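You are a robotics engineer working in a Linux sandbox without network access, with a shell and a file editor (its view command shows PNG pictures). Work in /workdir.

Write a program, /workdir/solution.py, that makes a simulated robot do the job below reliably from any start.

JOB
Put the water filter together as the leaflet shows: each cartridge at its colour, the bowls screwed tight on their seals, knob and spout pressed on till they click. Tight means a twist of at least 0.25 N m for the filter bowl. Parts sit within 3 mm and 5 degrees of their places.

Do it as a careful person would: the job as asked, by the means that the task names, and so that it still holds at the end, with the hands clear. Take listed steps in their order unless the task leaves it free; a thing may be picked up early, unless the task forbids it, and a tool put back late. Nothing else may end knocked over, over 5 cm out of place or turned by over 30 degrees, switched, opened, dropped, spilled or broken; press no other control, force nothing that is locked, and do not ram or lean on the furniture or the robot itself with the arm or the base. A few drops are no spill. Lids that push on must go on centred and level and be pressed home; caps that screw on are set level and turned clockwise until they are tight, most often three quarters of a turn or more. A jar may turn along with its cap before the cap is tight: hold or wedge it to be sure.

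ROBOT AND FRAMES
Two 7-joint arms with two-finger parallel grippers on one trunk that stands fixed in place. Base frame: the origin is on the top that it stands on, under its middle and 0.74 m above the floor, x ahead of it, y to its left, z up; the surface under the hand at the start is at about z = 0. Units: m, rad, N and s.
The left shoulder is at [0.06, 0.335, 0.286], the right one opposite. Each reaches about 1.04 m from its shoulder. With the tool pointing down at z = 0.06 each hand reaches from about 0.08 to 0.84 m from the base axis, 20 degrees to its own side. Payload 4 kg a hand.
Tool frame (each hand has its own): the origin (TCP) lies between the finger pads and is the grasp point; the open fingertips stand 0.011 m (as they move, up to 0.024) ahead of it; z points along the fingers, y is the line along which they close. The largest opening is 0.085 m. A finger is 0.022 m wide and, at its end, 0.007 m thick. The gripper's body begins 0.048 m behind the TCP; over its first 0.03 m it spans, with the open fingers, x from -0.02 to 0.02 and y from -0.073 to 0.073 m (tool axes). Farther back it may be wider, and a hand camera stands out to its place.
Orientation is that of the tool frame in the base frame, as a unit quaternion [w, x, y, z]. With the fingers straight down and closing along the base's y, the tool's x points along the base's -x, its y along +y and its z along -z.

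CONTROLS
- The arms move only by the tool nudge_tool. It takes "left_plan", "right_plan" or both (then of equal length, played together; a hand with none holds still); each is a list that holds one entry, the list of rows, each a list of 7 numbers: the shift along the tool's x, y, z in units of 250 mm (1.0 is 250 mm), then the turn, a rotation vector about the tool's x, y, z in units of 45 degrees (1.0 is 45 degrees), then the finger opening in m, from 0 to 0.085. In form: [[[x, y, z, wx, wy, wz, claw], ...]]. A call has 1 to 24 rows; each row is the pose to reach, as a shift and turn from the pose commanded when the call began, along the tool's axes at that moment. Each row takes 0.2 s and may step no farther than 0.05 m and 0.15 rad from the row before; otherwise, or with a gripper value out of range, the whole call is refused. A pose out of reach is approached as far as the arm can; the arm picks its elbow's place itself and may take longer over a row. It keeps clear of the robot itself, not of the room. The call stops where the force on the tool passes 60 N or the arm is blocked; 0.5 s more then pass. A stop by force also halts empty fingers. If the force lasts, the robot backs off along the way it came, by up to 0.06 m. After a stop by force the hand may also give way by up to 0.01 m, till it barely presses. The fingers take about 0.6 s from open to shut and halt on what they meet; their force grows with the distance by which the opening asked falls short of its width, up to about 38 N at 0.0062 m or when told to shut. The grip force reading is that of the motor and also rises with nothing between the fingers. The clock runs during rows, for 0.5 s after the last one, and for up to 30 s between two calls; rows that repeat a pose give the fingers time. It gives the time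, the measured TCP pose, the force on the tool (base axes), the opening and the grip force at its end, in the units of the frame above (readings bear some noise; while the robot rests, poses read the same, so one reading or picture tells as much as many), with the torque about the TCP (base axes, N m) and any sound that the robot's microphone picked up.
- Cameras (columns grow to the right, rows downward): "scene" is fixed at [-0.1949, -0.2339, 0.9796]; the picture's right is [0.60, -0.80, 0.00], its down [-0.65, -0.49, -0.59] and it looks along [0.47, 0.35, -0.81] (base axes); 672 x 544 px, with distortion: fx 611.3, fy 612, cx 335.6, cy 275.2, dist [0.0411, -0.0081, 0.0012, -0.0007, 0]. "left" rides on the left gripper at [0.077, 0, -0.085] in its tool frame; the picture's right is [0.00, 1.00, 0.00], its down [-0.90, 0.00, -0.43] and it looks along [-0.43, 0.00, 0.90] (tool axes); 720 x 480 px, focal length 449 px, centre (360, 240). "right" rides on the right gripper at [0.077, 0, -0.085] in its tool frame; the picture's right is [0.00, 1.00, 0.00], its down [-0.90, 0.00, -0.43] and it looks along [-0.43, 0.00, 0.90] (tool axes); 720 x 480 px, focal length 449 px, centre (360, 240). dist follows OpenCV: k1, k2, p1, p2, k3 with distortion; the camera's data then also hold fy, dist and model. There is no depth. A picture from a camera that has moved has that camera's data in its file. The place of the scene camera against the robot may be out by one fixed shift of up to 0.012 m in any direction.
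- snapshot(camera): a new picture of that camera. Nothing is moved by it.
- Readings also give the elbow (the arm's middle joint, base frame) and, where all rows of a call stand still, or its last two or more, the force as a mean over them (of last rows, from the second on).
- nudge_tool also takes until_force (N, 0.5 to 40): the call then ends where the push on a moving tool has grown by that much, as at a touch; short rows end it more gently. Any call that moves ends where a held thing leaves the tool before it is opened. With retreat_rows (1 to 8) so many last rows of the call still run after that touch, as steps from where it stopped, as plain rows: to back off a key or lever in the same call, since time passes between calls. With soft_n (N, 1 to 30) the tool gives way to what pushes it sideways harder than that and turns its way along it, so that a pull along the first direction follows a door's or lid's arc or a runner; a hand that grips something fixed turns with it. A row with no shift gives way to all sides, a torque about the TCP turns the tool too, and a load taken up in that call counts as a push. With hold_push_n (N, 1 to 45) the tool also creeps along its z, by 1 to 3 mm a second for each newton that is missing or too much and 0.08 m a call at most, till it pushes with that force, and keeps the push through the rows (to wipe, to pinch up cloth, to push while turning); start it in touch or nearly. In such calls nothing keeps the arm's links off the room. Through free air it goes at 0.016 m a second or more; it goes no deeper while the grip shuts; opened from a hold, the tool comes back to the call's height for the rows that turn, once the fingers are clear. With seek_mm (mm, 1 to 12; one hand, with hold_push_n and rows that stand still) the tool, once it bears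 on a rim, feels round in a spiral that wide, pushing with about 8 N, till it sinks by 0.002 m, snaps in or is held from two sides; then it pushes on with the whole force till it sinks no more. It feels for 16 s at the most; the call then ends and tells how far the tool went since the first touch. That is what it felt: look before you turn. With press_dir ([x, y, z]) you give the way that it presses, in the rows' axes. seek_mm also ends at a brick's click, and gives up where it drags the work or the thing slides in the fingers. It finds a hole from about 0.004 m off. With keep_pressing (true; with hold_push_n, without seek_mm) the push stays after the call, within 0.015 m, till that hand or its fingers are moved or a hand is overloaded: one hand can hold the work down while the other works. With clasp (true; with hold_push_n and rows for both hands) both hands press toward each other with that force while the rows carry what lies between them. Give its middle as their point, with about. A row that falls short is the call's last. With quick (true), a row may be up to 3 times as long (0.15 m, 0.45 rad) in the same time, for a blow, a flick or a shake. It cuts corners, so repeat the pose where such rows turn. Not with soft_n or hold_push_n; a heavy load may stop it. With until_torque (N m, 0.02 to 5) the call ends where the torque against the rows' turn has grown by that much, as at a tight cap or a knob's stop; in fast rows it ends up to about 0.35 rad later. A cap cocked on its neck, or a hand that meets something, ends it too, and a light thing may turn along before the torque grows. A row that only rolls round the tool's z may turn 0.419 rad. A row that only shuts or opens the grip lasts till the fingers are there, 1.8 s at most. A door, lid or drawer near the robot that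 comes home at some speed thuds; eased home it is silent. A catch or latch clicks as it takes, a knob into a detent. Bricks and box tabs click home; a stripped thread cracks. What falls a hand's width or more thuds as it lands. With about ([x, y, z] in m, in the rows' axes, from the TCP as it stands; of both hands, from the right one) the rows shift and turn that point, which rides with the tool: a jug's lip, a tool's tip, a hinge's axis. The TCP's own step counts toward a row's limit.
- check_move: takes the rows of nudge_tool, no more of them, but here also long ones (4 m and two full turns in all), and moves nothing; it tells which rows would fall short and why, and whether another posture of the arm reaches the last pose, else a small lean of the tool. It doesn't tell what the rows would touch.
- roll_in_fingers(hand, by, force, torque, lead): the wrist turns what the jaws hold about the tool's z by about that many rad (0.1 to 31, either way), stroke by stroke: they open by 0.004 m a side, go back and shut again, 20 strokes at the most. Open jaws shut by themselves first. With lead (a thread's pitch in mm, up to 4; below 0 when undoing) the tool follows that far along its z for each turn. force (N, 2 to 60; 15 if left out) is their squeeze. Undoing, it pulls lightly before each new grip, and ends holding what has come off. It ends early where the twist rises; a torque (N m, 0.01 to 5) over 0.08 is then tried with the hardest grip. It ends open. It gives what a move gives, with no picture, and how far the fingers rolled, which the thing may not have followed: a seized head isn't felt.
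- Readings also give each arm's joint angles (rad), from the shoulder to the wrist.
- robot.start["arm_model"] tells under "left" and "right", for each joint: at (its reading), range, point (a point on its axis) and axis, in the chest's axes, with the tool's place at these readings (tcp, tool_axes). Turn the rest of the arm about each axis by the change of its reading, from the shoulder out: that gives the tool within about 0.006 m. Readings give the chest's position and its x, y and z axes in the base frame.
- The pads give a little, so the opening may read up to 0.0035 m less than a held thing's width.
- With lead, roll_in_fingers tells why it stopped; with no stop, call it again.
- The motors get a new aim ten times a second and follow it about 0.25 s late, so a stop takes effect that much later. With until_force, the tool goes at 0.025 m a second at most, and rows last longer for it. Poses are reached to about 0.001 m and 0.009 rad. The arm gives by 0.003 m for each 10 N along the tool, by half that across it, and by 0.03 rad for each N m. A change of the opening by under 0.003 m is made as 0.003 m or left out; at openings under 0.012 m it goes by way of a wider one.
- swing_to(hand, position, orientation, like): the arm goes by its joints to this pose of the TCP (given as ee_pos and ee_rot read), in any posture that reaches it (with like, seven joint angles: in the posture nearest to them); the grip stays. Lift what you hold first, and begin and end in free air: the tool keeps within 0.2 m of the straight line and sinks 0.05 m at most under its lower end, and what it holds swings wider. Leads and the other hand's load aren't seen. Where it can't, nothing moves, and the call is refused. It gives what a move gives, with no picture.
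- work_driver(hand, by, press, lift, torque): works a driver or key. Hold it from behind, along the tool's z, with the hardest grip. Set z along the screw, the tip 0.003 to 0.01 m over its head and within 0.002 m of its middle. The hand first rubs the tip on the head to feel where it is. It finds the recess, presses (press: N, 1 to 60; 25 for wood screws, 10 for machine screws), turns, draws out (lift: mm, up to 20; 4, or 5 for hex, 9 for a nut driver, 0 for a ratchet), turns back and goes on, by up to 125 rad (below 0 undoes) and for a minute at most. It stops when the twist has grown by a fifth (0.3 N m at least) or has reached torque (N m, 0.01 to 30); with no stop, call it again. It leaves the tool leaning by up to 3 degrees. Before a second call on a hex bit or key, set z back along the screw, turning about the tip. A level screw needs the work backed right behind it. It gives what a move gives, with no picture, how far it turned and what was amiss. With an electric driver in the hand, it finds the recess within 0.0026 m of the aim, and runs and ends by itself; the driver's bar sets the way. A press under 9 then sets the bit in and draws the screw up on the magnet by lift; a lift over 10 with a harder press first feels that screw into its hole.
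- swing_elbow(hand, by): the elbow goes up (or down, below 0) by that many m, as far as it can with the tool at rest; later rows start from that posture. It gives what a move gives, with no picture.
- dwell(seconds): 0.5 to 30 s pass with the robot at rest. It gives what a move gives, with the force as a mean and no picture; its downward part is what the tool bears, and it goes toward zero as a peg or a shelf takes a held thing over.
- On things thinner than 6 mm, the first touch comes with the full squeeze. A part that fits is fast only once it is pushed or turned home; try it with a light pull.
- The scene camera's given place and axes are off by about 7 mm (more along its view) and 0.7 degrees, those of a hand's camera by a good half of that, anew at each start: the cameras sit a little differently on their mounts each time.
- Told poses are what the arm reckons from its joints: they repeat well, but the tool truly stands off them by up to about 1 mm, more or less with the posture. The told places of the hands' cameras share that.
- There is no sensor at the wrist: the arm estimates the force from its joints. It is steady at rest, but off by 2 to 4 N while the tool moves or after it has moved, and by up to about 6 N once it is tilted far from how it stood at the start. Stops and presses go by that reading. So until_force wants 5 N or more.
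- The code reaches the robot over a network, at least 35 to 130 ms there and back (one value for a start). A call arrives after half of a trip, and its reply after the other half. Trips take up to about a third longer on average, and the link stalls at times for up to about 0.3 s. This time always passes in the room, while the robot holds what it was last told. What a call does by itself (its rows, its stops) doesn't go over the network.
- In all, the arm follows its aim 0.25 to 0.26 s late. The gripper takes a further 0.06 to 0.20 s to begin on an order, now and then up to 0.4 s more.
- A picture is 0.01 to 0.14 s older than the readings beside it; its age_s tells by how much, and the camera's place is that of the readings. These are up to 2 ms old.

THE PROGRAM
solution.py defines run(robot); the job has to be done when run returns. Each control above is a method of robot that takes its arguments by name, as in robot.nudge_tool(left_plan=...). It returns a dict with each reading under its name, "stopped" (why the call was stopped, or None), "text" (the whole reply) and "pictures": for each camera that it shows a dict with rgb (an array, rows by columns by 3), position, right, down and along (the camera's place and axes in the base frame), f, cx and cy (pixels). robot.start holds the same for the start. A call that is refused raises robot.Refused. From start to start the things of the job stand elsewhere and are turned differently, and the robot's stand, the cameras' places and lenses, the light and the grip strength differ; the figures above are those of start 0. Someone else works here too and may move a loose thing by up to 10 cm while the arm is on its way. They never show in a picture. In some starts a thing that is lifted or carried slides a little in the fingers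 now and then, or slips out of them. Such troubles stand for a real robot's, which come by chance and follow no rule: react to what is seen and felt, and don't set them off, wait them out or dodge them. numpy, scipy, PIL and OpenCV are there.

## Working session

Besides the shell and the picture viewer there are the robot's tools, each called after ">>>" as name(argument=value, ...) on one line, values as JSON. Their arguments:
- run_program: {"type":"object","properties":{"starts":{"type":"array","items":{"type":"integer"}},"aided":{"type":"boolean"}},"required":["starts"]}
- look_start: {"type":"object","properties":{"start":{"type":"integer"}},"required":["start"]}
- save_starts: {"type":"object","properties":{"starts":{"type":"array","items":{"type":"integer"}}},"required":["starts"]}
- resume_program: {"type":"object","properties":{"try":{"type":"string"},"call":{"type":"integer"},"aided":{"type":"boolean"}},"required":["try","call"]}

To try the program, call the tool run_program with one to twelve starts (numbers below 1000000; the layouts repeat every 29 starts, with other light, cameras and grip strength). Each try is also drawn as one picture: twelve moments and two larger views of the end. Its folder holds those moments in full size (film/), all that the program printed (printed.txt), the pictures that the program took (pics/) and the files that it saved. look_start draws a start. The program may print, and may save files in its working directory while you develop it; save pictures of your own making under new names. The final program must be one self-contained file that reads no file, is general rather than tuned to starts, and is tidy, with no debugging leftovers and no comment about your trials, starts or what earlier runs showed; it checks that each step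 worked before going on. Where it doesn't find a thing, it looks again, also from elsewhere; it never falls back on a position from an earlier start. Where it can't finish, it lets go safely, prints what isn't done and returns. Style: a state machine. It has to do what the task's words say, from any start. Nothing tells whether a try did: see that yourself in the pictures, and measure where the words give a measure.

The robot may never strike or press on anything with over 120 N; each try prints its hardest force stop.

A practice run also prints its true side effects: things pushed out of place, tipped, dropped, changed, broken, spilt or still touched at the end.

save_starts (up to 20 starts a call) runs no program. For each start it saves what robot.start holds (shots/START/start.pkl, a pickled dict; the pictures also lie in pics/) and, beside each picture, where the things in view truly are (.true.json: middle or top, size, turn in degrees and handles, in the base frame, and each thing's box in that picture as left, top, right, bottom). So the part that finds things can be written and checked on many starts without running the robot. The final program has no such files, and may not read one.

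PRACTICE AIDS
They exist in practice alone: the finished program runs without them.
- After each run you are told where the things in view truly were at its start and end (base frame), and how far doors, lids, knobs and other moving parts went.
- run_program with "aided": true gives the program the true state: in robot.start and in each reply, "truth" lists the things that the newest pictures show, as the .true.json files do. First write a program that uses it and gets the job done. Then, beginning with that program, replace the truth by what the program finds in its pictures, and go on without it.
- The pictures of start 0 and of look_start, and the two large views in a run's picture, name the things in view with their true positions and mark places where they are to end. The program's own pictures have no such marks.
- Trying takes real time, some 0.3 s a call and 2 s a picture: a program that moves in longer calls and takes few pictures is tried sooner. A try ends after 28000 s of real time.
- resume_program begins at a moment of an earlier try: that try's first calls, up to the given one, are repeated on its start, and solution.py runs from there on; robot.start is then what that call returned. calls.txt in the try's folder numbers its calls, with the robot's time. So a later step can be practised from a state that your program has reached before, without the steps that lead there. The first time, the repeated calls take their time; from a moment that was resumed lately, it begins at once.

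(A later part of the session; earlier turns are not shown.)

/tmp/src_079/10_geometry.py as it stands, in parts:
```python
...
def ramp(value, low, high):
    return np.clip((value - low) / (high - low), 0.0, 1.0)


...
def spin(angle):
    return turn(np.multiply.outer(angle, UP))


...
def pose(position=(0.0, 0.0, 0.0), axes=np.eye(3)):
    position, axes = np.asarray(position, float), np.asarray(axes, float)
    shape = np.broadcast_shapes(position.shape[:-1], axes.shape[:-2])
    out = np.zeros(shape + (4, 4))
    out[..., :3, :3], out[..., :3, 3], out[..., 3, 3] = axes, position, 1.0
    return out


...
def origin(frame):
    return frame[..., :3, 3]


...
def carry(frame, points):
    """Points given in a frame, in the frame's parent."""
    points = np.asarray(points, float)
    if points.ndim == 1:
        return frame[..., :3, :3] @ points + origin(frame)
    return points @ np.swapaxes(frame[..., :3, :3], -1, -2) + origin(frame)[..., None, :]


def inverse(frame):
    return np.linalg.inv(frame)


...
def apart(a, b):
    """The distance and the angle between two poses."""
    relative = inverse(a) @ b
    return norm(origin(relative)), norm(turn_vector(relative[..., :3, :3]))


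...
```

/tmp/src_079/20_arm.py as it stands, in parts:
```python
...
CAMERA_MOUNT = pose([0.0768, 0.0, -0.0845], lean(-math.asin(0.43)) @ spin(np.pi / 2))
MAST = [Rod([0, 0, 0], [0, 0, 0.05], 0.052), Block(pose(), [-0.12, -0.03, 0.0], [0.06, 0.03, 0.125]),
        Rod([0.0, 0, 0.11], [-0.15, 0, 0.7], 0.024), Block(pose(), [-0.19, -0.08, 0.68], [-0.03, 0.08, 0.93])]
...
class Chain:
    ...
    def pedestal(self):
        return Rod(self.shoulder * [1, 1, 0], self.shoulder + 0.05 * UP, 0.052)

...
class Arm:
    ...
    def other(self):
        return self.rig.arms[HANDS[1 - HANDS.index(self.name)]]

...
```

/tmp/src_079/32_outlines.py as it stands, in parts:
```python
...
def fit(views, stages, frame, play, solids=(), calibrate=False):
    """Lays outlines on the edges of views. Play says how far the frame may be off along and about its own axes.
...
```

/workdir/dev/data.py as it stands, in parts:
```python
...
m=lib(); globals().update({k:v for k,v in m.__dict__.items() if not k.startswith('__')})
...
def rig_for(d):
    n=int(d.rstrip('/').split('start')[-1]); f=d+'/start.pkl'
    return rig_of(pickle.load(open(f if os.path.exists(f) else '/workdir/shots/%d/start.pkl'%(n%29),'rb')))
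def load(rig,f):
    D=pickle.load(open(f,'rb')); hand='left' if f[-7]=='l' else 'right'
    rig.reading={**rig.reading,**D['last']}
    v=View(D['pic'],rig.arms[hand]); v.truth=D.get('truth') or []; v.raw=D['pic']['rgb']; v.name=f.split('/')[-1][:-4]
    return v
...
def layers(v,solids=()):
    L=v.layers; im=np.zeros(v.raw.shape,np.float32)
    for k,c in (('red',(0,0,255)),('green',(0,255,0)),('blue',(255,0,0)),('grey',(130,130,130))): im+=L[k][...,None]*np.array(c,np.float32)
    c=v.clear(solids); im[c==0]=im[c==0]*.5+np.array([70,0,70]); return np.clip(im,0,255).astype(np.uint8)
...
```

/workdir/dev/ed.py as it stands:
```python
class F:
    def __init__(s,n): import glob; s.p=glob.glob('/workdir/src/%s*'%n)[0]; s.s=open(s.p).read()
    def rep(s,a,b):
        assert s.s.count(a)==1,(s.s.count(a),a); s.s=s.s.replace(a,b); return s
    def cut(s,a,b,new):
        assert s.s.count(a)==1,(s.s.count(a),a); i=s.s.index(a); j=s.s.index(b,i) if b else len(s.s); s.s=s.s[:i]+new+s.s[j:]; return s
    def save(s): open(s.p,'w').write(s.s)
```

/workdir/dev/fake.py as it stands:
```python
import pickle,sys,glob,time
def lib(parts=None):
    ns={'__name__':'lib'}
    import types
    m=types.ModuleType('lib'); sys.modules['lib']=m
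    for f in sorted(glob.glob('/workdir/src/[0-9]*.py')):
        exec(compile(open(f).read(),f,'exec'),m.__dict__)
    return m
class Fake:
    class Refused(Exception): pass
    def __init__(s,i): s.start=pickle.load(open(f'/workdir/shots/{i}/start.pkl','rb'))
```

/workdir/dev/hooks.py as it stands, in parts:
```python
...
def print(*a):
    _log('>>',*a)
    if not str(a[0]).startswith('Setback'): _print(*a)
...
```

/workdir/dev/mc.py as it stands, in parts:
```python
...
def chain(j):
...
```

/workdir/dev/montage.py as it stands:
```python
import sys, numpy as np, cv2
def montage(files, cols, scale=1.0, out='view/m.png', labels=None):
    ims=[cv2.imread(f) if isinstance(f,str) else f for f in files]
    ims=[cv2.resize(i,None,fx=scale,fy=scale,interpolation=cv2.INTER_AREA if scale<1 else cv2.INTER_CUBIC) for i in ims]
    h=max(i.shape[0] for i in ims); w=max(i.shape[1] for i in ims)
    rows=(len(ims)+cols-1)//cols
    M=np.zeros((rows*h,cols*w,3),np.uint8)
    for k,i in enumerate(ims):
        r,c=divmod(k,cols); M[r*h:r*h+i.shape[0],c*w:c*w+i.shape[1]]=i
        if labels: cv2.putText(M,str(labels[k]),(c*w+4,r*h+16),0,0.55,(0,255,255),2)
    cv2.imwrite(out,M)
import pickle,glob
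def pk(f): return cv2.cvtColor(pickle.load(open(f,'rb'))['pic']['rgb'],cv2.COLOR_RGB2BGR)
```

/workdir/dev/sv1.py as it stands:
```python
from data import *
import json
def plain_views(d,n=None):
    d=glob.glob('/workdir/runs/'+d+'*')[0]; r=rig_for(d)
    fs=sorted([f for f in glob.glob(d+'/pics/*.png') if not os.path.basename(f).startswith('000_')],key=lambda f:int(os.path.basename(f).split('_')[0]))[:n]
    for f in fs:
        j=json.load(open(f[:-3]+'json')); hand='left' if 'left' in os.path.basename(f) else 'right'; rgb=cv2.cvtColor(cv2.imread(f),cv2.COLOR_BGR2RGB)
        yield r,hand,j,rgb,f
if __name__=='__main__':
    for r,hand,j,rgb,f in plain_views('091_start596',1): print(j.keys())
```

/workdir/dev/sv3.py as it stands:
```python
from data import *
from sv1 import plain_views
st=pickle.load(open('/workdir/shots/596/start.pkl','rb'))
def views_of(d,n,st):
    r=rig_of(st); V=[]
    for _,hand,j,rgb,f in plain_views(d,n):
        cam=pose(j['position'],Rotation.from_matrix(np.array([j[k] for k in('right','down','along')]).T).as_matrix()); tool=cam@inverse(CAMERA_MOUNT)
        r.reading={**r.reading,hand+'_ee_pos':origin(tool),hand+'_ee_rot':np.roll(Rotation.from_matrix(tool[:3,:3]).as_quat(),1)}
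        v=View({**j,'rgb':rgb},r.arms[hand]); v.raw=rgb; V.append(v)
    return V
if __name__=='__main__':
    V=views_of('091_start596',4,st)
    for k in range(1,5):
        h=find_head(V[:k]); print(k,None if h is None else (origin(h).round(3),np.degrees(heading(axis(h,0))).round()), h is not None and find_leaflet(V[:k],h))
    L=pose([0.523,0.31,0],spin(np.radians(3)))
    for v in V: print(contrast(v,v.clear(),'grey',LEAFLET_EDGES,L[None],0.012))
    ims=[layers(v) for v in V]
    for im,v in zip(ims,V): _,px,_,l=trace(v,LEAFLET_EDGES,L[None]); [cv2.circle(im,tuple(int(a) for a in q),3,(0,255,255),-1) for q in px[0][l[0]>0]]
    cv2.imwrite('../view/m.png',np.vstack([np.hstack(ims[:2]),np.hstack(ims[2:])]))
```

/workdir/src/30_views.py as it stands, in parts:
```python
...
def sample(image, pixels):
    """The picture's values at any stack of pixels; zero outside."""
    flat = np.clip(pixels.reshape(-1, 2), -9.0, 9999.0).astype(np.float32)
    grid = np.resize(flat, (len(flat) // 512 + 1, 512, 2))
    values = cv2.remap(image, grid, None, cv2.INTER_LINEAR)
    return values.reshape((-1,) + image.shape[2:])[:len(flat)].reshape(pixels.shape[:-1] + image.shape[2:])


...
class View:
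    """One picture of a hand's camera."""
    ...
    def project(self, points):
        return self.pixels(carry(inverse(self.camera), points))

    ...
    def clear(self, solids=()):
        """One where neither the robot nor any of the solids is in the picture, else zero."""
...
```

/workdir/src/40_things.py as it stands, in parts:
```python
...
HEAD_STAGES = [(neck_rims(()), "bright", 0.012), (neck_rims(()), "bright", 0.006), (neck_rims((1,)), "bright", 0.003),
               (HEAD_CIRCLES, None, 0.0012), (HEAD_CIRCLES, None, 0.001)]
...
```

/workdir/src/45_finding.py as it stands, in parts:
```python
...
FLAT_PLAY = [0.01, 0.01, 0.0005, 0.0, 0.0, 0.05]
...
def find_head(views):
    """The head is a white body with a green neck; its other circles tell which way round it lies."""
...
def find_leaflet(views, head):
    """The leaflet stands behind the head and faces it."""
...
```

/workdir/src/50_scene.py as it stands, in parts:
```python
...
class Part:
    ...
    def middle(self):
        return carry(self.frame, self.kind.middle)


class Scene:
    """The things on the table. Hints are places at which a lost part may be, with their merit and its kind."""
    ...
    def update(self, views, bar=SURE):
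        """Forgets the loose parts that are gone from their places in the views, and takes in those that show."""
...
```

View /workdir/view/m.png

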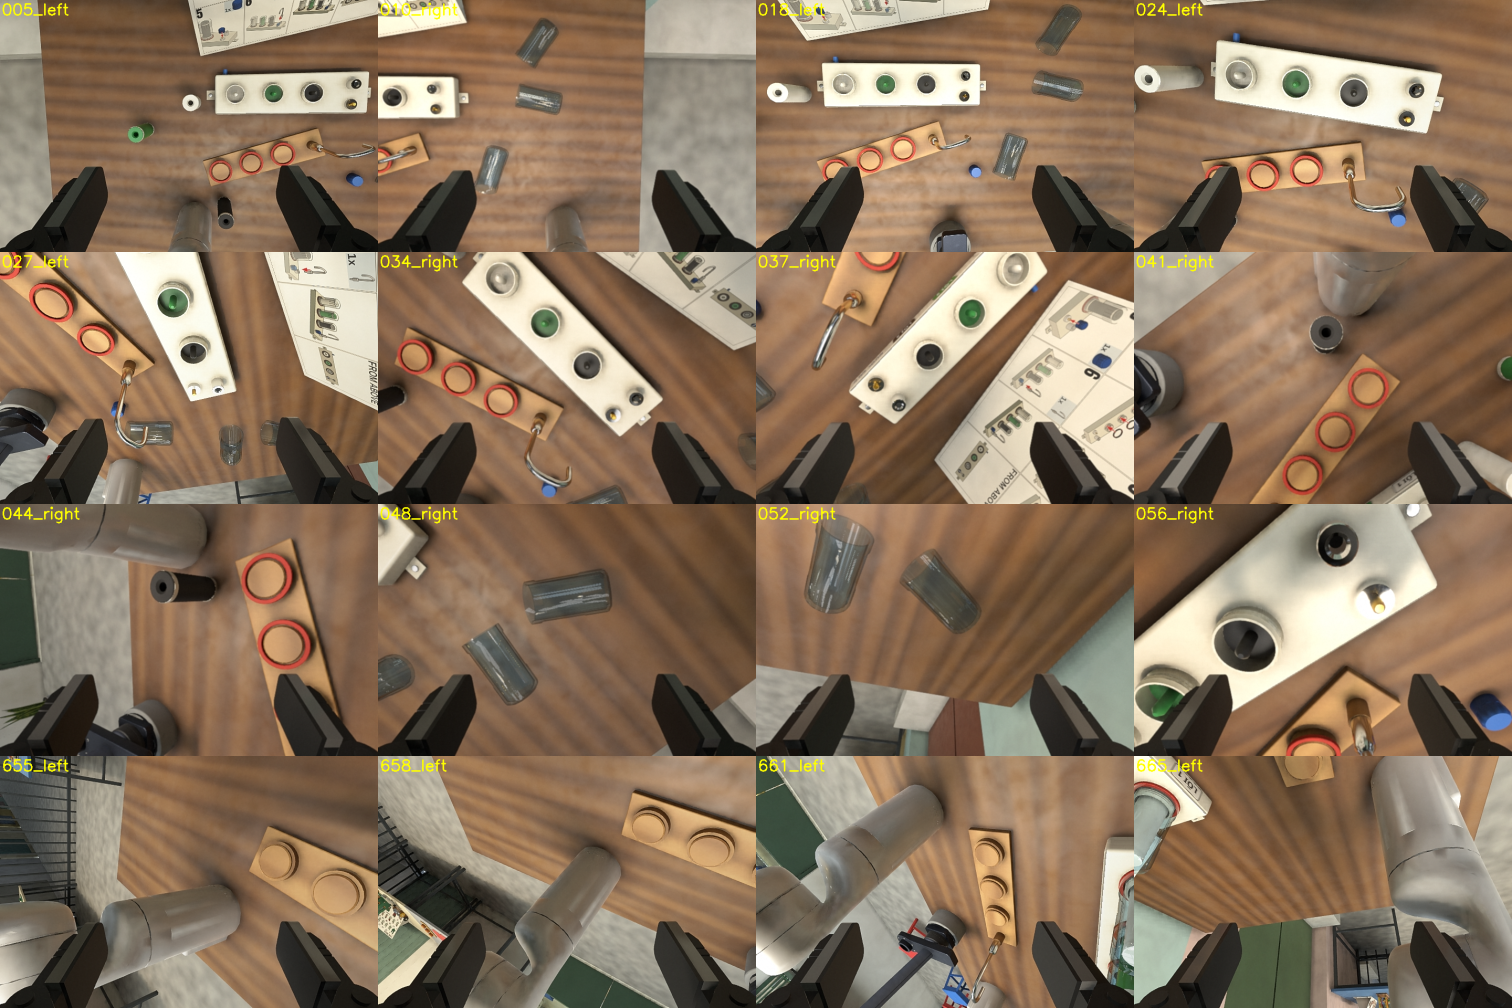

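```bash
cd /workdir/dev; cat data.py; cat sv6.py; ls; ls ../runs | wc -l; ls ../runs | sed 's/_.*//' | uniq -c | tail -40 | awk '{printf "%s:%s ",$2,$1}'; nproc; df -h /workdir | tail -1
```

```text
import sys,glob,pickle,os,time; sys.path.insert(0,'/workdir/dev')
from fake import lib,Fake
from montage import montage
m=lib(); globals().update({k:v for k,v in m.__dict__.items() if not k.startswith('__')})
def rig_of(start):
    class R: 
        class Refused(Exception): pass
    r=R(); r.start=start; return Rig(r)
def rig_for(d):
    n=int(d.rstrip('/').split('start')[-1]); f=d+'/start.pkl'
    return rig_of(pickle.load(open(f if os.path.exists(f) else '/workdir/shots/%d/start.pkl'%(n%29),'rb')))
def load(rig,f):
    D=pickle.load(open(f,'rb')); hand='left' if f[-7]=='l' else 'right'
    rig.reading={**rig.reading,**D['last']}
    v=View(D['pic'],rig.arms[hand]); v.truth=D.get('truth') or []; v.raw=D['pic']['rgb']; v.name=f.split('/')[-1][:-4]
    return v
def bgr(v): return cv2.cvtColor(v.raw,cv2.COLOR_RGB2BGR)
def layers(v,solids=()):
    L=v.layers; im=np.zeros(v.raw.shape,np.float32)
    for k,c in (('red',(0,0,255)),('green',(0,255,0)),('blue',(255,0,0)),('grey',(130,130,130))): im+=L[k][...,None]*np.array(c,np.float32)
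    c=v.clear(solids); im[c==0]=im[c==0]*.5+np.array([70,0,70]); return np.clip(im,0,255).astype(np.uint8)
def dots(im,uv,col=(255,0,255),sc=1):
    for u in np.reshape(uv,(-1,2)):
        if np.all(np.abs(u)<5000): cv2.circle(im,(int(round((u[0]+.5)*sc-.5)),int(round((u[1]+.5)*sc-.5))),0 if sc==1 else 1,col,-1)
    return im
def run_views(d,which=None):
    """views of a logged try, with the final lenses"""
    d=glob.glob('/workdir/runs/'+d+'*')[0]; r=rig_for(d); M=pickle.load(open(d+'/meta.pkl','rb'))
    files=sorted([f for f in glob.glob(d+'/pics/*.png') if not os.path.basename(f).startswith('000_')],key=lambda f:int(os.path.basename(f).split('_')[0]))
    assert len(files)>=len(M),(len(files),len(M))
    for x in M: r.arms[x['hand']].lens=x['lens']
    for i,(x,f) in enumerate(zip(M,files)):
        if which is None or (which(x) if callable(which) else i in which):
            r.reading={**r.reading,**x['last']}; rgb=cv2.cvtColor(cv2.imread(f),cv2.COLOR_BGR2RGB)
            v=View({**x['pic'],'rgb':rgb},r.arms[x['hand']]); v.raw=rgb; v.truth=x['truth']; v.meta=x; v.name='%s#%d'%(d.split('/')[-1],i); v.index=i
            yield v
from data import *
F={int(f.split('/')[-2].split('start')[-1]):f for f in sorted(glob.glob('/workdir/runs/*/start.pkl'))+glob.glob('/workdir/shots/*/start.pkl')}
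import collections; C=collections.defaultdict(list)
for n,f in sorted(F.items()):
    st=pickle.load(open(f,'rb'))
    if 'arm_model' not in st or st.get('clock',0)>0.5: continue
    r=rig_of(st); beside=max(a.chain.shoulder[1] for a in r.arms.values())+ELBOW_ROOM
    for a,b in (('left',np.pi/2),('right',-np.pi/2)):
        w=Block(pose(axes=spin(b)),[beside,-1,0],[beside+.5,1,1.2]); A=r.arms[a]
        C[n%29,a].append((round(float(A.hand_gap(A.tool,[w])),3),round(float(A.link_gap(A.joints,[w])),3)))
for k in ((16,'left'),(20,'right'),(16,'right'),(20,'left')): print(k,sorted(C[k]))
base.py
boards.pkl
build.sh
c1.py
c10.py
c11.py
c2.py
c3.py
c4.py
c5.py
c6.py
c7.py
c8.py
c9.py
col.py
d1.py
data.py
dg1.py
e1.py
e2.py
e3.py
e4.py
e5.py
e6.py
e_a.py
ed.py
f1.py
f2.py
f3.py
f4.py
f5.py
f6.py
f7.py
fake.py
final_057.py
final_066.py
final_072.py
final_091.py
final_092.py
final_094.py
g1.py
g2.py
g3.py
g4.py
g5.py
geo0.py
heads.pkl
hooks.py
k0.pkl
kin.py
lastpics.py
ld.py
lf1.py
lf2.py
lint.py
m1.py
mc.py
mc2.py
mc3.py
mc4.py
mem.py
mkres.py
mont.py
montage.py
o_cap.py
o_d1.py
o_d2.py
o_d3.py
o_d4.py
o_d5.py
o_dr.py
o_drop.py
o_fall.py
o_ks.py
o_lf.py
o_miss.py
o_mix.py
o_noseal.py
o_res.py
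o_s.py
o_sd.py
o_seals.py
o_so.py
p1.py
pr1.py
pr2.py
pr3.py
pr4.py
pr5.py
q1.py
q10.py
q11.py
q12.py
q13.py
q2.py
q3.py
q5.py
q6.py
q7.py
q8.py
q9.py
r1.py
r2.py
r3.py
r4.py
r5.py
rp.py
s1.py
s2.py
s3.py
s4.py
s5.py
sb.sh
shape.py
sim.py
sl1.py
sv1.py
sv2.py
sv3.py
sv4.py
sv5.py
sv6.py
t1.py
t2.py
t3.py
t4.py
t5.py
t6.py
v1.py
v2.py
v3.py
v4.py
w1.py
w10.py
w2.py
w3.py
w4.py
w5.py
w6.py
w7.py
w8.py
w9.py
x1.py
x2.py
x_common.py
x_knob_ok.py
x_mast.py
x_rel.py
x_run.py
x_seal_ok.py
x_swing.py
xb.sh
z1.py
z10.py
z11.py
z12.py
z13.py
z14.py
z15.py
z16.py
z2.py
z3.py
z4.py
z5.py
z6.py
z7.py
z8.py
z9.py
351
054:1 055:1 056:1 057:12 058:1 059:12 060:12 061:12 062:4 063:12 064:8 065:6 066:12 067:12 068:1 069:1 070:1 071:1 072:12 073:12 074:1 075:1 076:1 077:1 078:1 079:6 080:1 081:1 082:1 083:1 084:1 085:1 086:12 087:8 088:1 089:1 090:8 091:12 093:12 094:12 2
/dev/vda        252G   14G   68G  18% /
```

```bash
cd /workdir; sed -n 1,158p src/32_outlines.py; sed -n 1,11p src/45_finding.py
```

```text
# ---------------------------------------------------------------- outlines
# An outline, seen from eyes (k, 1, 3) given in its own frame, returns its points, their outward directions and the
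# stretch of outline that each stands for, which is nil where the point is hidden.

BATCH = 1000


class Turned:
    """A body turned about z. Its profile lists (radius, height) with the material on the left.

    The corners listed as creases show where both their faces do, or from all sides if the body is clear.
    """

    def __init__(self, profile, count=40, creases=(), only=None, place=(0.0, 0.0, 0.0), clear=False):
        self.profile, self.place, self.clear = np.array(profile, float), np.array(place, float), clear
        steps = np.diff(self.profile, axis=0)
        self.normals = unit(steps[:, ::-1] * [1, -1])
        self.radial = axis(spin((np.arange(count) + 0.5) * 2 * np.pi / count), 0)
        convex = np.sum(self.normals[:-1] * steps[1:], axis=1) < 0
        self.rims = [(i + 1, convex[i], i + 1 in creases) for i in range(len(convex)) if only is None or i + 1 in only]
        counts = np.round(norm(steps) / self.profile[:, 0].max() * count / 8).astype(int)
        self.walls = [(i, n) for i, n in enumerate(counts) if n and abs(self.normals[i, 0]) > 0.5 and only is None]

    def __call__(self, eyes):
        eyes, pieces = eyes - self.place, []
        for i, convex, crease in self.rims:
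            points = self.profile[i, 0] * self.radial + self.profile[i, 1] * UP
            faces = [across * self.radial + upward * UP for across, upward in self.normals[i - 1:i + 1]]
            first, second = (np.sum(face * (eyes - points), axis=-1) > 0 for face in faces)
            shown = (first ^ second) & convex | (first & second | self.clear) & crease
            stretch = np.cross(UP, self.radial) * 2 * np.pi * self.profile[i, 0] / len(points)
            pieces.append((points, sum(faces), stretch * shown[..., None]))
        for i, count in self.walls:
            step, (across, upward) = (self.profile[i + 1] - self.profile[i]) / count, self.normals[i]
            radii, heights = (self.profile[i] + np.outer(np.arange(count) + 0.5, step)).T[..., None]
            offset = self.profile[i] @ self.normals[i] - upward * eyes[..., 2]
            cosine = offset / (across * norm(eyes[..., :2]) + 1e-12)
            for side in (-1, 1):
                angle = heading(eyes) + side * np.arccos(np.clip(cosine, -1, 1))
                radial = np.stack([np.cos(angle), np.sin(angle), 0 * angle], axis=-1)
                stretch = (step[0] * radial + step[1] * UP) * (np.abs(cosine) < 1)[..., None]
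                pieces.append((radii * radial + heights * UP, radial * across, stretch))
        points, outward, stretch = joined(pieces)
        return points + self.place, outward, stretch


class Tube:
    """A bent tube along a line of points."""

    def __init__(self, line, radius):
        self.middles, self.steps, self.radius = (line[1:] + line[:-1]) / 2, np.diff(line, axis=0), radius

    def __call__(self, eyes):
        across = unit(np.cross(self.steps, self.middles - eyes))
        return joined([(self.middles + side * self.radius * across, side * across, self.steps) for side in (-1, 1)])


class Border:
    """The straight edges of a flat face, given by its corners."""

    def __init__(self, corners, spacing=0.012, sides=None):
        corners, pieces = np.array(corners, float), []
        for i in range(len(corners)) if sides is None else sides:
            edge = corners[(i + 1) % len(corners)] - corners[i]
            count = math.ceil(norm(edge) / spacing)
            points = corners[i] + np.outer((np.arange(count) + 0.5) / count, edge)
            pieces.append((points[None], corners[i] + edge / 2 - corners.mean(axis=0), edge / count))
        self.piece = joined(pieces)

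    def __call__(self, eyes):
        return joined([(self.piece[0] + 0 * eyes, *self.piece[1:])])


def joined(pieces):
    return tuple(np.concatenate(arrays, axis=1) for arrays in zip(*(np.broadcast_arrays(*piece) for piece in pieces)))


def cylinder(radius, length, count=40, **options):
    return Turned([(0.0, 0.0), (radius, 0.0), (radius, length), (0.0, length)], count, **options)


def rectangle(low, high, height, **options):
    return Border([(low[0], low[1], height), (high[0], low[1], height), (high[0], high[1], height),
                   (low[0], high[1], height)], **options)


def trace(view, outlines, frames):
    """Outlines at frames (k, 4, 4) in a view: their points, and those points' pixels, normals and lengths."""
    relative = inverse(view.camera) @ frames
    points, outward, stretch = joined([outline(origin(inverse(relative))[:, None]) for outline in outlines])
    seen, rotation = carry(relative, points), np.swapaxes(relative[:, :3, :3], 1, 2)
    plane = np.cross(stretch @ rotation, seen)
    plane *= np.sign(np.sum(plane * (outward @ rotation), axis=-1))[..., None]
    lengths = norm(plane[..., :2]) * view.focal / np.maximum(seen[..., 2], 0.005) ** 2 * (seen[..., 2] > 0.02)
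    return points, view.pixels(seen), unit(plane[..., :2]), lengths


def contrast(view, clear, layer, outlines, frames, gap):
    """How much of each outline has the colour inside and not outside, and how much of it is in sight, as shares."""
    if len(frames) > BATCH:
        return np.hstack([contrast(view, clear, layer, outlines, frames[i:i + BATCH], gap)
                          for i in range(0, len(frames), BATCH)])
    _, pixels, normals, lengths = trace(view, outlines, frames)
    step = normals * np.maximum(gap * view.focal / norm(origin(frames) - origin(view.camera)), 1.5)[:, None, None]
    shown = lengths * sample(clear, pixels + step) / np.maximum(lengths.sum(axis=1, keepdims=True), 1e-9)
    match = sample(view.layers[layer], pixels - step) * (1 - sample(view.layers[layer], pixels + step))
    return (shown * match).sum(axis=1), shown.sum(axis=1)


class Sighting:
    """The edges of a view within reach of an outline: those of a colour's layer, or without one, any."""

    def __init__(self, view, clear, layer, outlines, frame, reach):
        points, pixels, normals, lengths = (item[0] for item in trace(view, outlines, frame[None]))
        shown = (lengths > 0.05) & (sample(clear, pixels) > 0.99)
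        self.view, self.points, self.pixels, self.normals = view, points[shown], pixels[shown], normals[shown]
        self.weights = np.minimum(lengths[shown], 6.0) / 6.0
        self.span = max(reach * view.focal / np.median(norm(carry(frame, points) - origin(view.camera))), 2.0)
        count = round(2 * min(self.span, 60.0))
        offsets = np.arange(-count - 2, count + 3) / 2
        beside = np.multiply.outer([-1.0, 0.0, 1.0], self.normals[:, ::-1] * [1, -1])
        places = (self.pixels + beside)[:, :, None] + offsets[:, None] * self.normals[:, None]
        lines = sample(view.layers[layer] if layer else view.rgb, places).mean(axis=0)
        drop = lines[:, :-2] - lines[:, 2:]
        strength = drop / 0.06 if layer else norm(drop) / (1.5 + 0.035 * lines[:, 1:-1].mean(axis=2))
        before, here, after = strength[:, :-2], strength[:, 1:-1], strength[:, 2:]
        self.peaks = np.where((here >= before) & (here > after), here, 0.0).astype(np.float32)
        between_samples = 0.25 * (before - after) / np.minimum(before - 2 * here + after, -1e-6)
        self.offsets = offsets[2:-2] + np.clip(between_samples, -0.25, 0.25)

    def shifts(self, frame):
        """How far each point of the outline moves outward, in pixels, when it is put at that frame."""
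        return np.sum((self.view.project(carry(frame, self.points)) - self.pixels) * self.normals, axis=1)

    def strongest(self):
        """For each point, the offset of the likeliest edge, and whether there is one."""
        merit = self.peaks * (self.peaks > 1) / (1 + (self.offsets / self.span) ** 2)
        best = (np.arange(len(merit)), merit.argmax(axis=1))
        return self.offsets[best], merit[best] > 0

    def votes(self, shifts, blur):
        """How much of the outline lies on edges for each row of shifts, give or take that many pixels."""
        spread = gaussian_filter1d(ramp(self.peaks, 0.6, 2.0), 2 * blur, axis=1, mode="constant") * 5 * blur
        table = np.pad(np.tanh(1.3 * spread), ((0, 0), (1, 1))) * self.weights[:, None].astype(np.float32)
        columns = np.clip(2 * shifts + table.shape[1] / 2, 0, table.shape[1] - 1).astype(np.int32)
        return table.ravel()[columns + np.arange(len(table), dtype=np.int32) * table.shape[1]].sum(axis=1)


def moved(frame, change):
    """The frame shifted and turned by six numbers along its own axes."""
    return frame @ pose(change[:3], turn(change[3:]))


def hunt(sightings, slopes, state):
    """The step from a state that lays most of the outlines on edges: a swarm of tries that draws ever closer."""
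    weight = sum(sighting.weights.sum() for sighting in sightings)
    stiffness = sum(slope.T * sighting.weights @ slope / sighting.span ** 2
                    for sighting, slope in zip(sightings, slopes))
# ---------------------------------------------------------------- finding things

FLAT_PLAY = [0.01, 0.01, 0.0005, 0.0, 0.0, 0.05]


def pooled(views, layer, outlines, frames, gap, solids=()):
    """The contrast of outlines over all views, and how many whole outlines' worth of them is in sight."""
    match, shown = np.sum([contrast(view, view.clear(solids), layer, outlines, frames, gap) for view in views], axis=0)
    return match / np.maximum(shown, 1e-6), shown
```

```bash
cd /workdir/dev; cat fake.py | head -30; cat sv5.py | head -40; cat ../shots/7/pics/000_scene.true.json | head -c 1500; ls ../shots | wc -l
```

```text
import pickle,sys,glob,time
def lib(parts=None):
    ns={'__name__':'lib'}
    import types
    m=types.ModuleType('lib'); sys.modules['lib']=m
    for f in sorted(glob.glob('/workdir/src/[0-9]*.py')):
        exec(compile(open(f).read(),f,'exec'),m.__dict__)
    return m
class Fake:
    class Refused(Exception): pass
    def __init__(s,i): s.start=pickle.load(open(f'/workdir/shots/{i}/start.pkl','rb'))
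from data import *
from sv3 import views_of
from multiprocessing import Pool
def cands(view,layer):
    found=[]
    green = (view.layers["green"] * view.clear() > 0.5).astype(np.uint8)
    _, _, stats, centres = cv2.connectedComponentsWithStats(green)
    spots = view.at_height(centres[1:][stats[1:, cv2.CC_STAT_AREA] > 100], 0.042) * [1, 1, 0]
    if not len(spots): return found
    necks = pose(spots[:, None, None], spin(np.arange(90)[:, None] * np.pi / 45))
    frames = (necks @ pose(-np.array(NECKS))).reshape(-1, 4, 4)
    match, shown = contrast(view, view.clear(), layer, HEAD_BODY, frames, 0.014)
    for frame in frames[np.argsort(-match)[:8]][np.sort(-match)[:8] < -0.3]:
        frame, share = fit([view], HEAD_STAGES, frame, FLAT_PLAY)
        c=contrast(view, view.clear(), layer, HEAD_BODY, frame[None], 0.014)
        found.append((share * c[0][0], share,c[1][0],frame))
    return found
def job(d):
    if d=='596': V=views_of('091_start596',4,pickle.load(open('/workdir/shots/596/start.pkl','rb'))); H=pose([0.51,0.045,0])
    else:
        M=pickle.load(open('/workdir/runs/'+d+'/meta.pkl','rb'))
        if not M[-1]['heads'] or M[0]['state']!='survey': return None
        H=list(M[-1]['heads'].values())[0]; V=list(run_views(d,lambda x:x['state']=='survey'))
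        for a in V[0].arm.rig.arms.values(): a.lens=pose()
    out={}
    for v in V:
        v.layers['white']=v.layers['grey']*ramp(v.light,0.0,0.4)
        v.layers['white2']=v.layers['grey']*ramp(v.light,-0.3,0.1)
    for layer in ('grey','white','white2'):
        T,Fa=[],[]
        for v in V:
            C=cands(v,layer); ok=lambda f:apart(f,H)[0]<0.025 and apart(f,H)[1]<0.15
            T.append(max([c[0] for c in C if ok(c[3])],default=0)); Fa.append(max([c[0] for c in C if not ok(c[3])],default=0))
        out[layer]=(np.array(T),np.array(Fa))
    return d,out
if __name__=='__main__':
    D={d.split('start')[-1]:d for d in [f.split('/')[-2] for f in sorted(glob.glob('/workdir/runs/0[5-9]*/meta.pkl'))]}
    with Pool(4) as P: R=[r for r in P.map(job,['596']+list(D.values())) if r]
    print(len(R)); print(R[0]); pickle.dump(R,open('/tmp/sv5.pkl','wb'))
    for layer in ('grey','white','white2'):
{"time_s": 0.0, "things": [{"name": "rubber seal", "centre": [0.199, 0.261, 0.023], "size": [0.059, 0.058, 0.005], "yaw": -73.0, "tilt": 0, "foot_top_z": [0.02, 0.025], "box": [166, 237, 198, 268]}, {"name": "white cartridge", "centre": [0.377, 0.329, 0.052], "size": [0.036, 0.034, 0.104], "yaw": -126.0, "tilt": 0, "foot_top_z": [0.0, 0.104], "box": [153, 131, 188, 169]}, {"name": "rubber seal", "centre": [0.223, 0.185, 0.023], "size": [0.059, 0.058, 0.005], "yaw": -73.0, "tilt": 0, "foot_top_z": [0.02, 0.025], "box": [208, 236, 240, 267]}, {"name": "green cartridge", "centre": [0.306, 0.456, 0.052], "size": [0.036, 0.034, 0.104], "yaw": -162.0, "tilt": 0, "foot_top_z": [0.0, 0.104], "box": [72, 149, 115, 185]}, {"name": "rubber seal", "centre": [0.246, 0.108, 0.023], "size": [0.059, 0.058, 0.005], "yaw": -73.0, "tilt": 0, "foot_top_z": [0.02, 0.025], "box": [251, 235, 282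, 266]}, {"name": "black cartridge", "centre": [0.107, 0.252, 0.052], "size": [0.036, 0.034, 0.104], "yaw": -118.0, "tilt": 0, "foot_top_z": [0.0, 0.104], "box": [148, 286, 184, 312]}, {"name": "filter bowl", "centre": [0.221, -0.154, 0.028], "size": [0.058, 0.057, 0.107], "yaw": 71.0, "tilt": 90, "foot_top_z": [0.0, 0.057], "box": [369, 270, 424, 333]}, {"name": "filter bowl", "centre": [0.525, -0.271, 0.028], "size": [0.058, 0.057, 0.107], "yaw": 55.0, "tilt": 90, "foot_top_z": [0.0, 0.057], "box": [466, 139, 528, 192]}, {"name": "filter bowl", "centre": [0.39, -0.273, 0.028], "size": [0.058, 0.057, 0.107]50
```

```bash
cd /workdir/dev; sed -n 1,22p sv3.py; cat > bd1.py <<'EOF'
from data import *
import json
def truth_board(n):
    for f in glob.glob('/workdir/shots/%d/pics/000_*.true.json'%(n%29)):
        for t in json.load(open(f))['things']:
            if t['name']=='spout':
                return pose([*t['centre'][:2],0],spin(np.radians(t['yaw']-90)))@pose([-0.184,0,0])
def files_of(d):
    return sorted([f for f in glob.glob('/workdir/runs/%s/pics/*.png'%d) if not os.path.basename(f).startswith('000_')],key=lambda f:int(os.path.basename(f).split('_')[0]))
def view_of(r,f,opening=0.085):
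    j=json.load(open(f[:-4]+'.json')); hand=f[:-4].split('_')[-1]
    tool=pose(j['position'],Rotation.from_matrix(np.array([j['right'],j['down'],j['along']]).T).as_matrix())@inverse(CAMERA_MOUNT)
    r.reading={**r.reading,hand+'_ee_pos':origin(tool),hand+'_ee_rot':np.roll(Rotation.from_matrix(tool[:3,:3]).as_quat(),1),hand+'_grip_width':opening}
    rgb=cv2.cvtColor(cv2.imread(f),cv2.COLOR_BGR2RGB); a=r.arms[hand]
    v=View({**j,'rgb':rgb},a); v.raw=rgb; v.name=os.path.basename(f)[:-4]; v.robot=MAST+[a.chain.pedestal(),a.other.chain.pedestal()]
    return v
def stock(d):
    """scene and views as take_stock had them"""
    r=rig_for('/workdir/runs/'+d); V=[]; F=files_of(d); sc=Scene(r)
    for i,f in enumerate(F[:8]):
        V.append(view_of(r,f))
        if i>=2 and (h:=find_head(V)) is not None and (l:=find_leaflet(V,h)) is not None: break
    else: return None
    sc.head,sc.leaflet=h,l
    W=[view_of(r,f) for f in F[len(V):len(V)+4]]
    for a in dict.fromkeys(v.arm for v in W):
        vs=[v for v in W if v.arm is a]; head=fit(vs[:1],HEAD_STAGES,sc.head,FLAT_PLAY)[0]
        for _ in range(2): head,share=fit(vs,HEAD_STAGES,pose(origin(head)*[1,1,0],head[:3,:3]),[0.01,0.01,0.0002,0,0,0.03],calibrate=True)
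        if share<0.65: return None
        sc.head=head
    return sc,V+W
if __name__=='__main__':
    d='094_start616'; sc,V=stock(d); T=truth_board(616); print(len(V),origin(T))
    for p in sc.parts[3:]: p.frame=None
    fb=m.fit_board
    def fb2(views,board,solids=(),reach=0.004):
        b,s=fb(views,board,solids,reach); print('  start',np.round(apart(board,T),3),'end',np.round(apart(b,T),3),'share %.3f'%s); return b,s
    m.fit_board=fb2
    sc.update(V); print([(p.kind.name,None if p.frame is None else p.middle.round(3)) for p in sc.parts]); print(apart(sc.board,T))
EOF
time python bd1.py
```

```text
from data import *
from sv1 import plain_views
st=pickle.load(open('/workdir/shots/596/start.pkl','rb'))
def views_of(d,n,st):
    r=rig_of(st); V=[]
    for _,hand,j,rgb,f in plain_views(d,n):
        cam=pose(j['position'],Rotation.from_matrix(np.array([j[k] for k in('right','down','along')]).T).as_matrix()); tool=cam@inverse(CAMERA_MOUNT)
        r.reading={**r.reading,hand+'_ee_pos':origin(tool),hand+'_ee_rot':np.roll(Rotation.from_matrix(tool[:3,:3]).as_quat(),1)}
        v=View({**j,'rgb':rgb},r.arms[hand]); v.raw=rgb; V.append(v)
    return V
if __name__=='__main__':
    V=views_of('091_start596',4,st)
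    for k in range(1,5):
        h=find_head(V[:k]); print(k,None if h is None else (origin(h).round(3),np.degrees(heading(axis(h,0))).round()), h is not None and find_leaflet(V[:k],h))
    L=pose([0.523,0.31,0],spin(np.radians(3)))
    for v in V: print(contrast(v,v.clear(),'grey',LEAFLET_EDGES,L[None],0.012))
    ims=[layers(v) for v in V]
    for im,v in zip(ims,V): _,px,_,l=trace(v,LEAFLET_EDGES,L[None]); [cv2.circle(im,tuple(int(a) for a in q),3,(0,255,255),-1) for q in px[0][l[0]>0]]
    cv2.imwrite('../view/m.png',np.vstack([np.hstack(ims[:2]),np.hstack(ims[2:])]))
7 [0.22320361 0.18496008 0.        ]
  start [2.000e-03 3.108e+00] end [3.000e-03 3.131e+00] share 0.544
  start [0.007 3.107] end [0.006 3.117] share 0.524
  start [0.082 3.107] end [0.082 3.125] share 0.478
  start [0.005 0.034] end [0.003 0.008] share 0.594
  start [0.008 0.105] end [0.006 0.056] share 0.427
  start [0.075 0.105] end [0.078 0.065] share 0.400
  start [0.082 0.034] end [0.082 0.018] share 0.446
  start [0.007 0.034] end [0.006 0.023] share 0.593
  start [0.078 3.037] end [0.077 3.061] share 0.360
  start [0.007 3.037] end [0.005 3.121] share 0.485
[('seal', array([0.244, 0.106, 0.023])), ('seal', array([0.203, 0.257, 0.031])), ('seal', array([0.218, 0.181, 0.022])), ('white cartridge', array([0.37 , 0.329, 0.052])), ('green cartridge', array([0.302, 0.453, 0.052])), ('black cartridge', None), ('bowl', array([ 0.223, -0.159,  0.028])), ('bowl', array([ 0.396, -0.275,  0.028])), ('bowl', None), ('knob', array([ 0.182, -0.074,  0.012])), ('spout', array([0.177, 0.333, 0.103]))]
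(np.float64(0.003069245510175499), np.float64(3.1311788926294404))
real	0m39.152s
user	0m59.475s
sys	0m0.223s
```

```bash
cd /workdir/dev; cat > bd2.py <<'EOF'
import os; os.environ['OMP_NUM_THREADS']='1'; os.environ['OPENBLAS_NUM_THREADS']='1'
from bd1 import *
from multiprocessing import Pool
cv2.setNumThreads(1)
def job(d):
    try: s=stock(d)
    except Exception as e: print(d,repr(e)); return None
    if s is None: return None
    sc,V=s
    return d,dict(head=sc.head,leaflet=sc.leaflet,n=len(V),lens={k:a.lens for k,a in sc.rig.arms.items()})
if __name__=='__main__':
    D={d.split('start')[-1]:d for d in sorted(os.listdir('/workdir/runs')) if d[:3] in('066','067','072','073','079','086','087','090','091','093','094') and 'start' in d}
    with Pool(2) as P: R=dict(r for r in P.map(job,list(D.values()),1) if r)
    print(len(D),len(R)); pickle.dump(R,open('stock.pkl','wb'))
EOF
time python bd2.py
```

```text
116 116
real	1m10.653s
user	1m54.943s
sys	0m5.001s
```

```bash
cd /workdir/dev; cat >> bd1.py <<'EOF'
EOF
cat > bd3.py <<'EOF'
import os; os.environ['OMP_NUM_THREADS']='1'; os.environ['OPENBLAS_NUM_THREADS']='1'
from bd1 import *
cv2.setNumThreads(1)
ST=pickle.load(open('stock.pkl','rb'))
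def cached(d,extra=None):
    s=ST[d]; r=rig_for('/workdir/runs/'+d); sc=Scene(r); sc.head,sc.leaflet=s['head'],s['leaflet']
    for k,a in r.arms.items(): a.lens=s['lens'][k]
    F=files_of(d); return sc,[view_of(r,f) for f in (F[:s['n']] if extra is None else extra(F))]
def tints(v):
    rgb=cv2.GaussianBlur(v.rgb,(0,0),0.7)+6
    red, green, blue = np.moveaxis(np.log(rgb), 2, 0)
    t = np.dstack([red - blue, red + blue - 2 * green, (red + green + blue) / 3])
    wooden = (t[::4, ::4, 0] > 0.38) & (np.abs(t[::4, ::4, 1]) < 0.2)
    wood = np.median(t[::4, ::4][wooden], axis=0) if wooden.sum() > 200 else np.float32([0.57, 0.0, 4.6])
    return (t-wood).astype(np.float32)
if __name__=='__main__':
    B,Tb=[],[]
    pts=np.array([(x,y,0.008) for x in (0.122,0.132,0.172) for y in (-0.024,0.024)]+[(x,y,0.008) for x in(-.04,.04) for y in(-.027,.027)])
    out=np.array([(x,y,0.008) for x in (-0.135,-0.15,-0.17) for y in (-0.024,0,0.024)])
    for d in list(ST)[::2]:
        sc,V=cached(d); T=truth_board(int(d.split('start')[-1]))
        for v in V:
            t=tints(v); c=v.clear()
            for P,L in((pts,B),(out,Tb)):
                px=v.project(carry(T,P)); ok=sample(c,px)>.99
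                if ok.sum()>4: L.append(np.median(sample(t,px)[ok],axis=0))
    for L in B,Tb: print(len(L)); print(np.percentile(L,[1,5,25,50,75,95,99],axis=0).round(2))
EOF
time python bd3.py
```

```text
382
[[-0.11 -0.15  0.23]
 [-0.04 -0.14  0.27]
 [ 0.01 -0.12  0.35]
 [ 0.03 -0.11  0.41]
 [ 0.07 -0.09  0.46]
 [ 0.13 -0.07  0.55]
 [ 0.17 -0.06  0.6 ]]
224
[[-0.21 -0.02 -0.34]
 [-0.16 -0.01 -0.22]
 [-0.08  0.   -0.07]
 [-0.02  0.01  0.  ]
 [ 0.01  0.02  0.09]
 [ 0.06  0.03  0.28]
 [ 0.08  0.04  0.35]]
real	0m18.508s
user	0m17.299s
sys	0m0.298s
```

```bash
cd /workdir/dev; cat > e1_tmp.py <<'EOF'
from ed import F
F('30').rep('''    layers["bright"] = ramp(light, -1.2, 1.2)
''','''    layers["pine"] = plain * ramp(-purple, 0.03, 0.07) * ramp(light, -0.1, 0.15) * ramp(cold, 0.7, 0.4)
    layers["bright"] = ramp(light, -1.2, 1.2)
''').save()
EOF
python e1_tmp.py; rm e1_tmp.py; cat > bd4.py <<'EOF'
from bd3 import *
ims=[]
for d,i in (('094_start616',0),('094_start616',3),('093_start596',3),('093_start600',4),('094_start620',2),('093_start598',5),('093_start607',3),('094_start613',1)):
    sc,V=cached(d); v=V[i]
    ims+= [bgr(v),cv2.cvtColor((255*v.layers['pine']).astype(np.uint8),cv2.COLOR_GRAY2BGR)]
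m_=np.vstack([np.hstack(ims[i:i+4]) for i in range(0,16,4)]); cv2.imwrite('../view/m.png',cv2.resize(m_,None,fx=.52,fy=.52,interpolation=cv2.INTER_AREA))
EOF
python bd4.py
```

```text
(no output)
```

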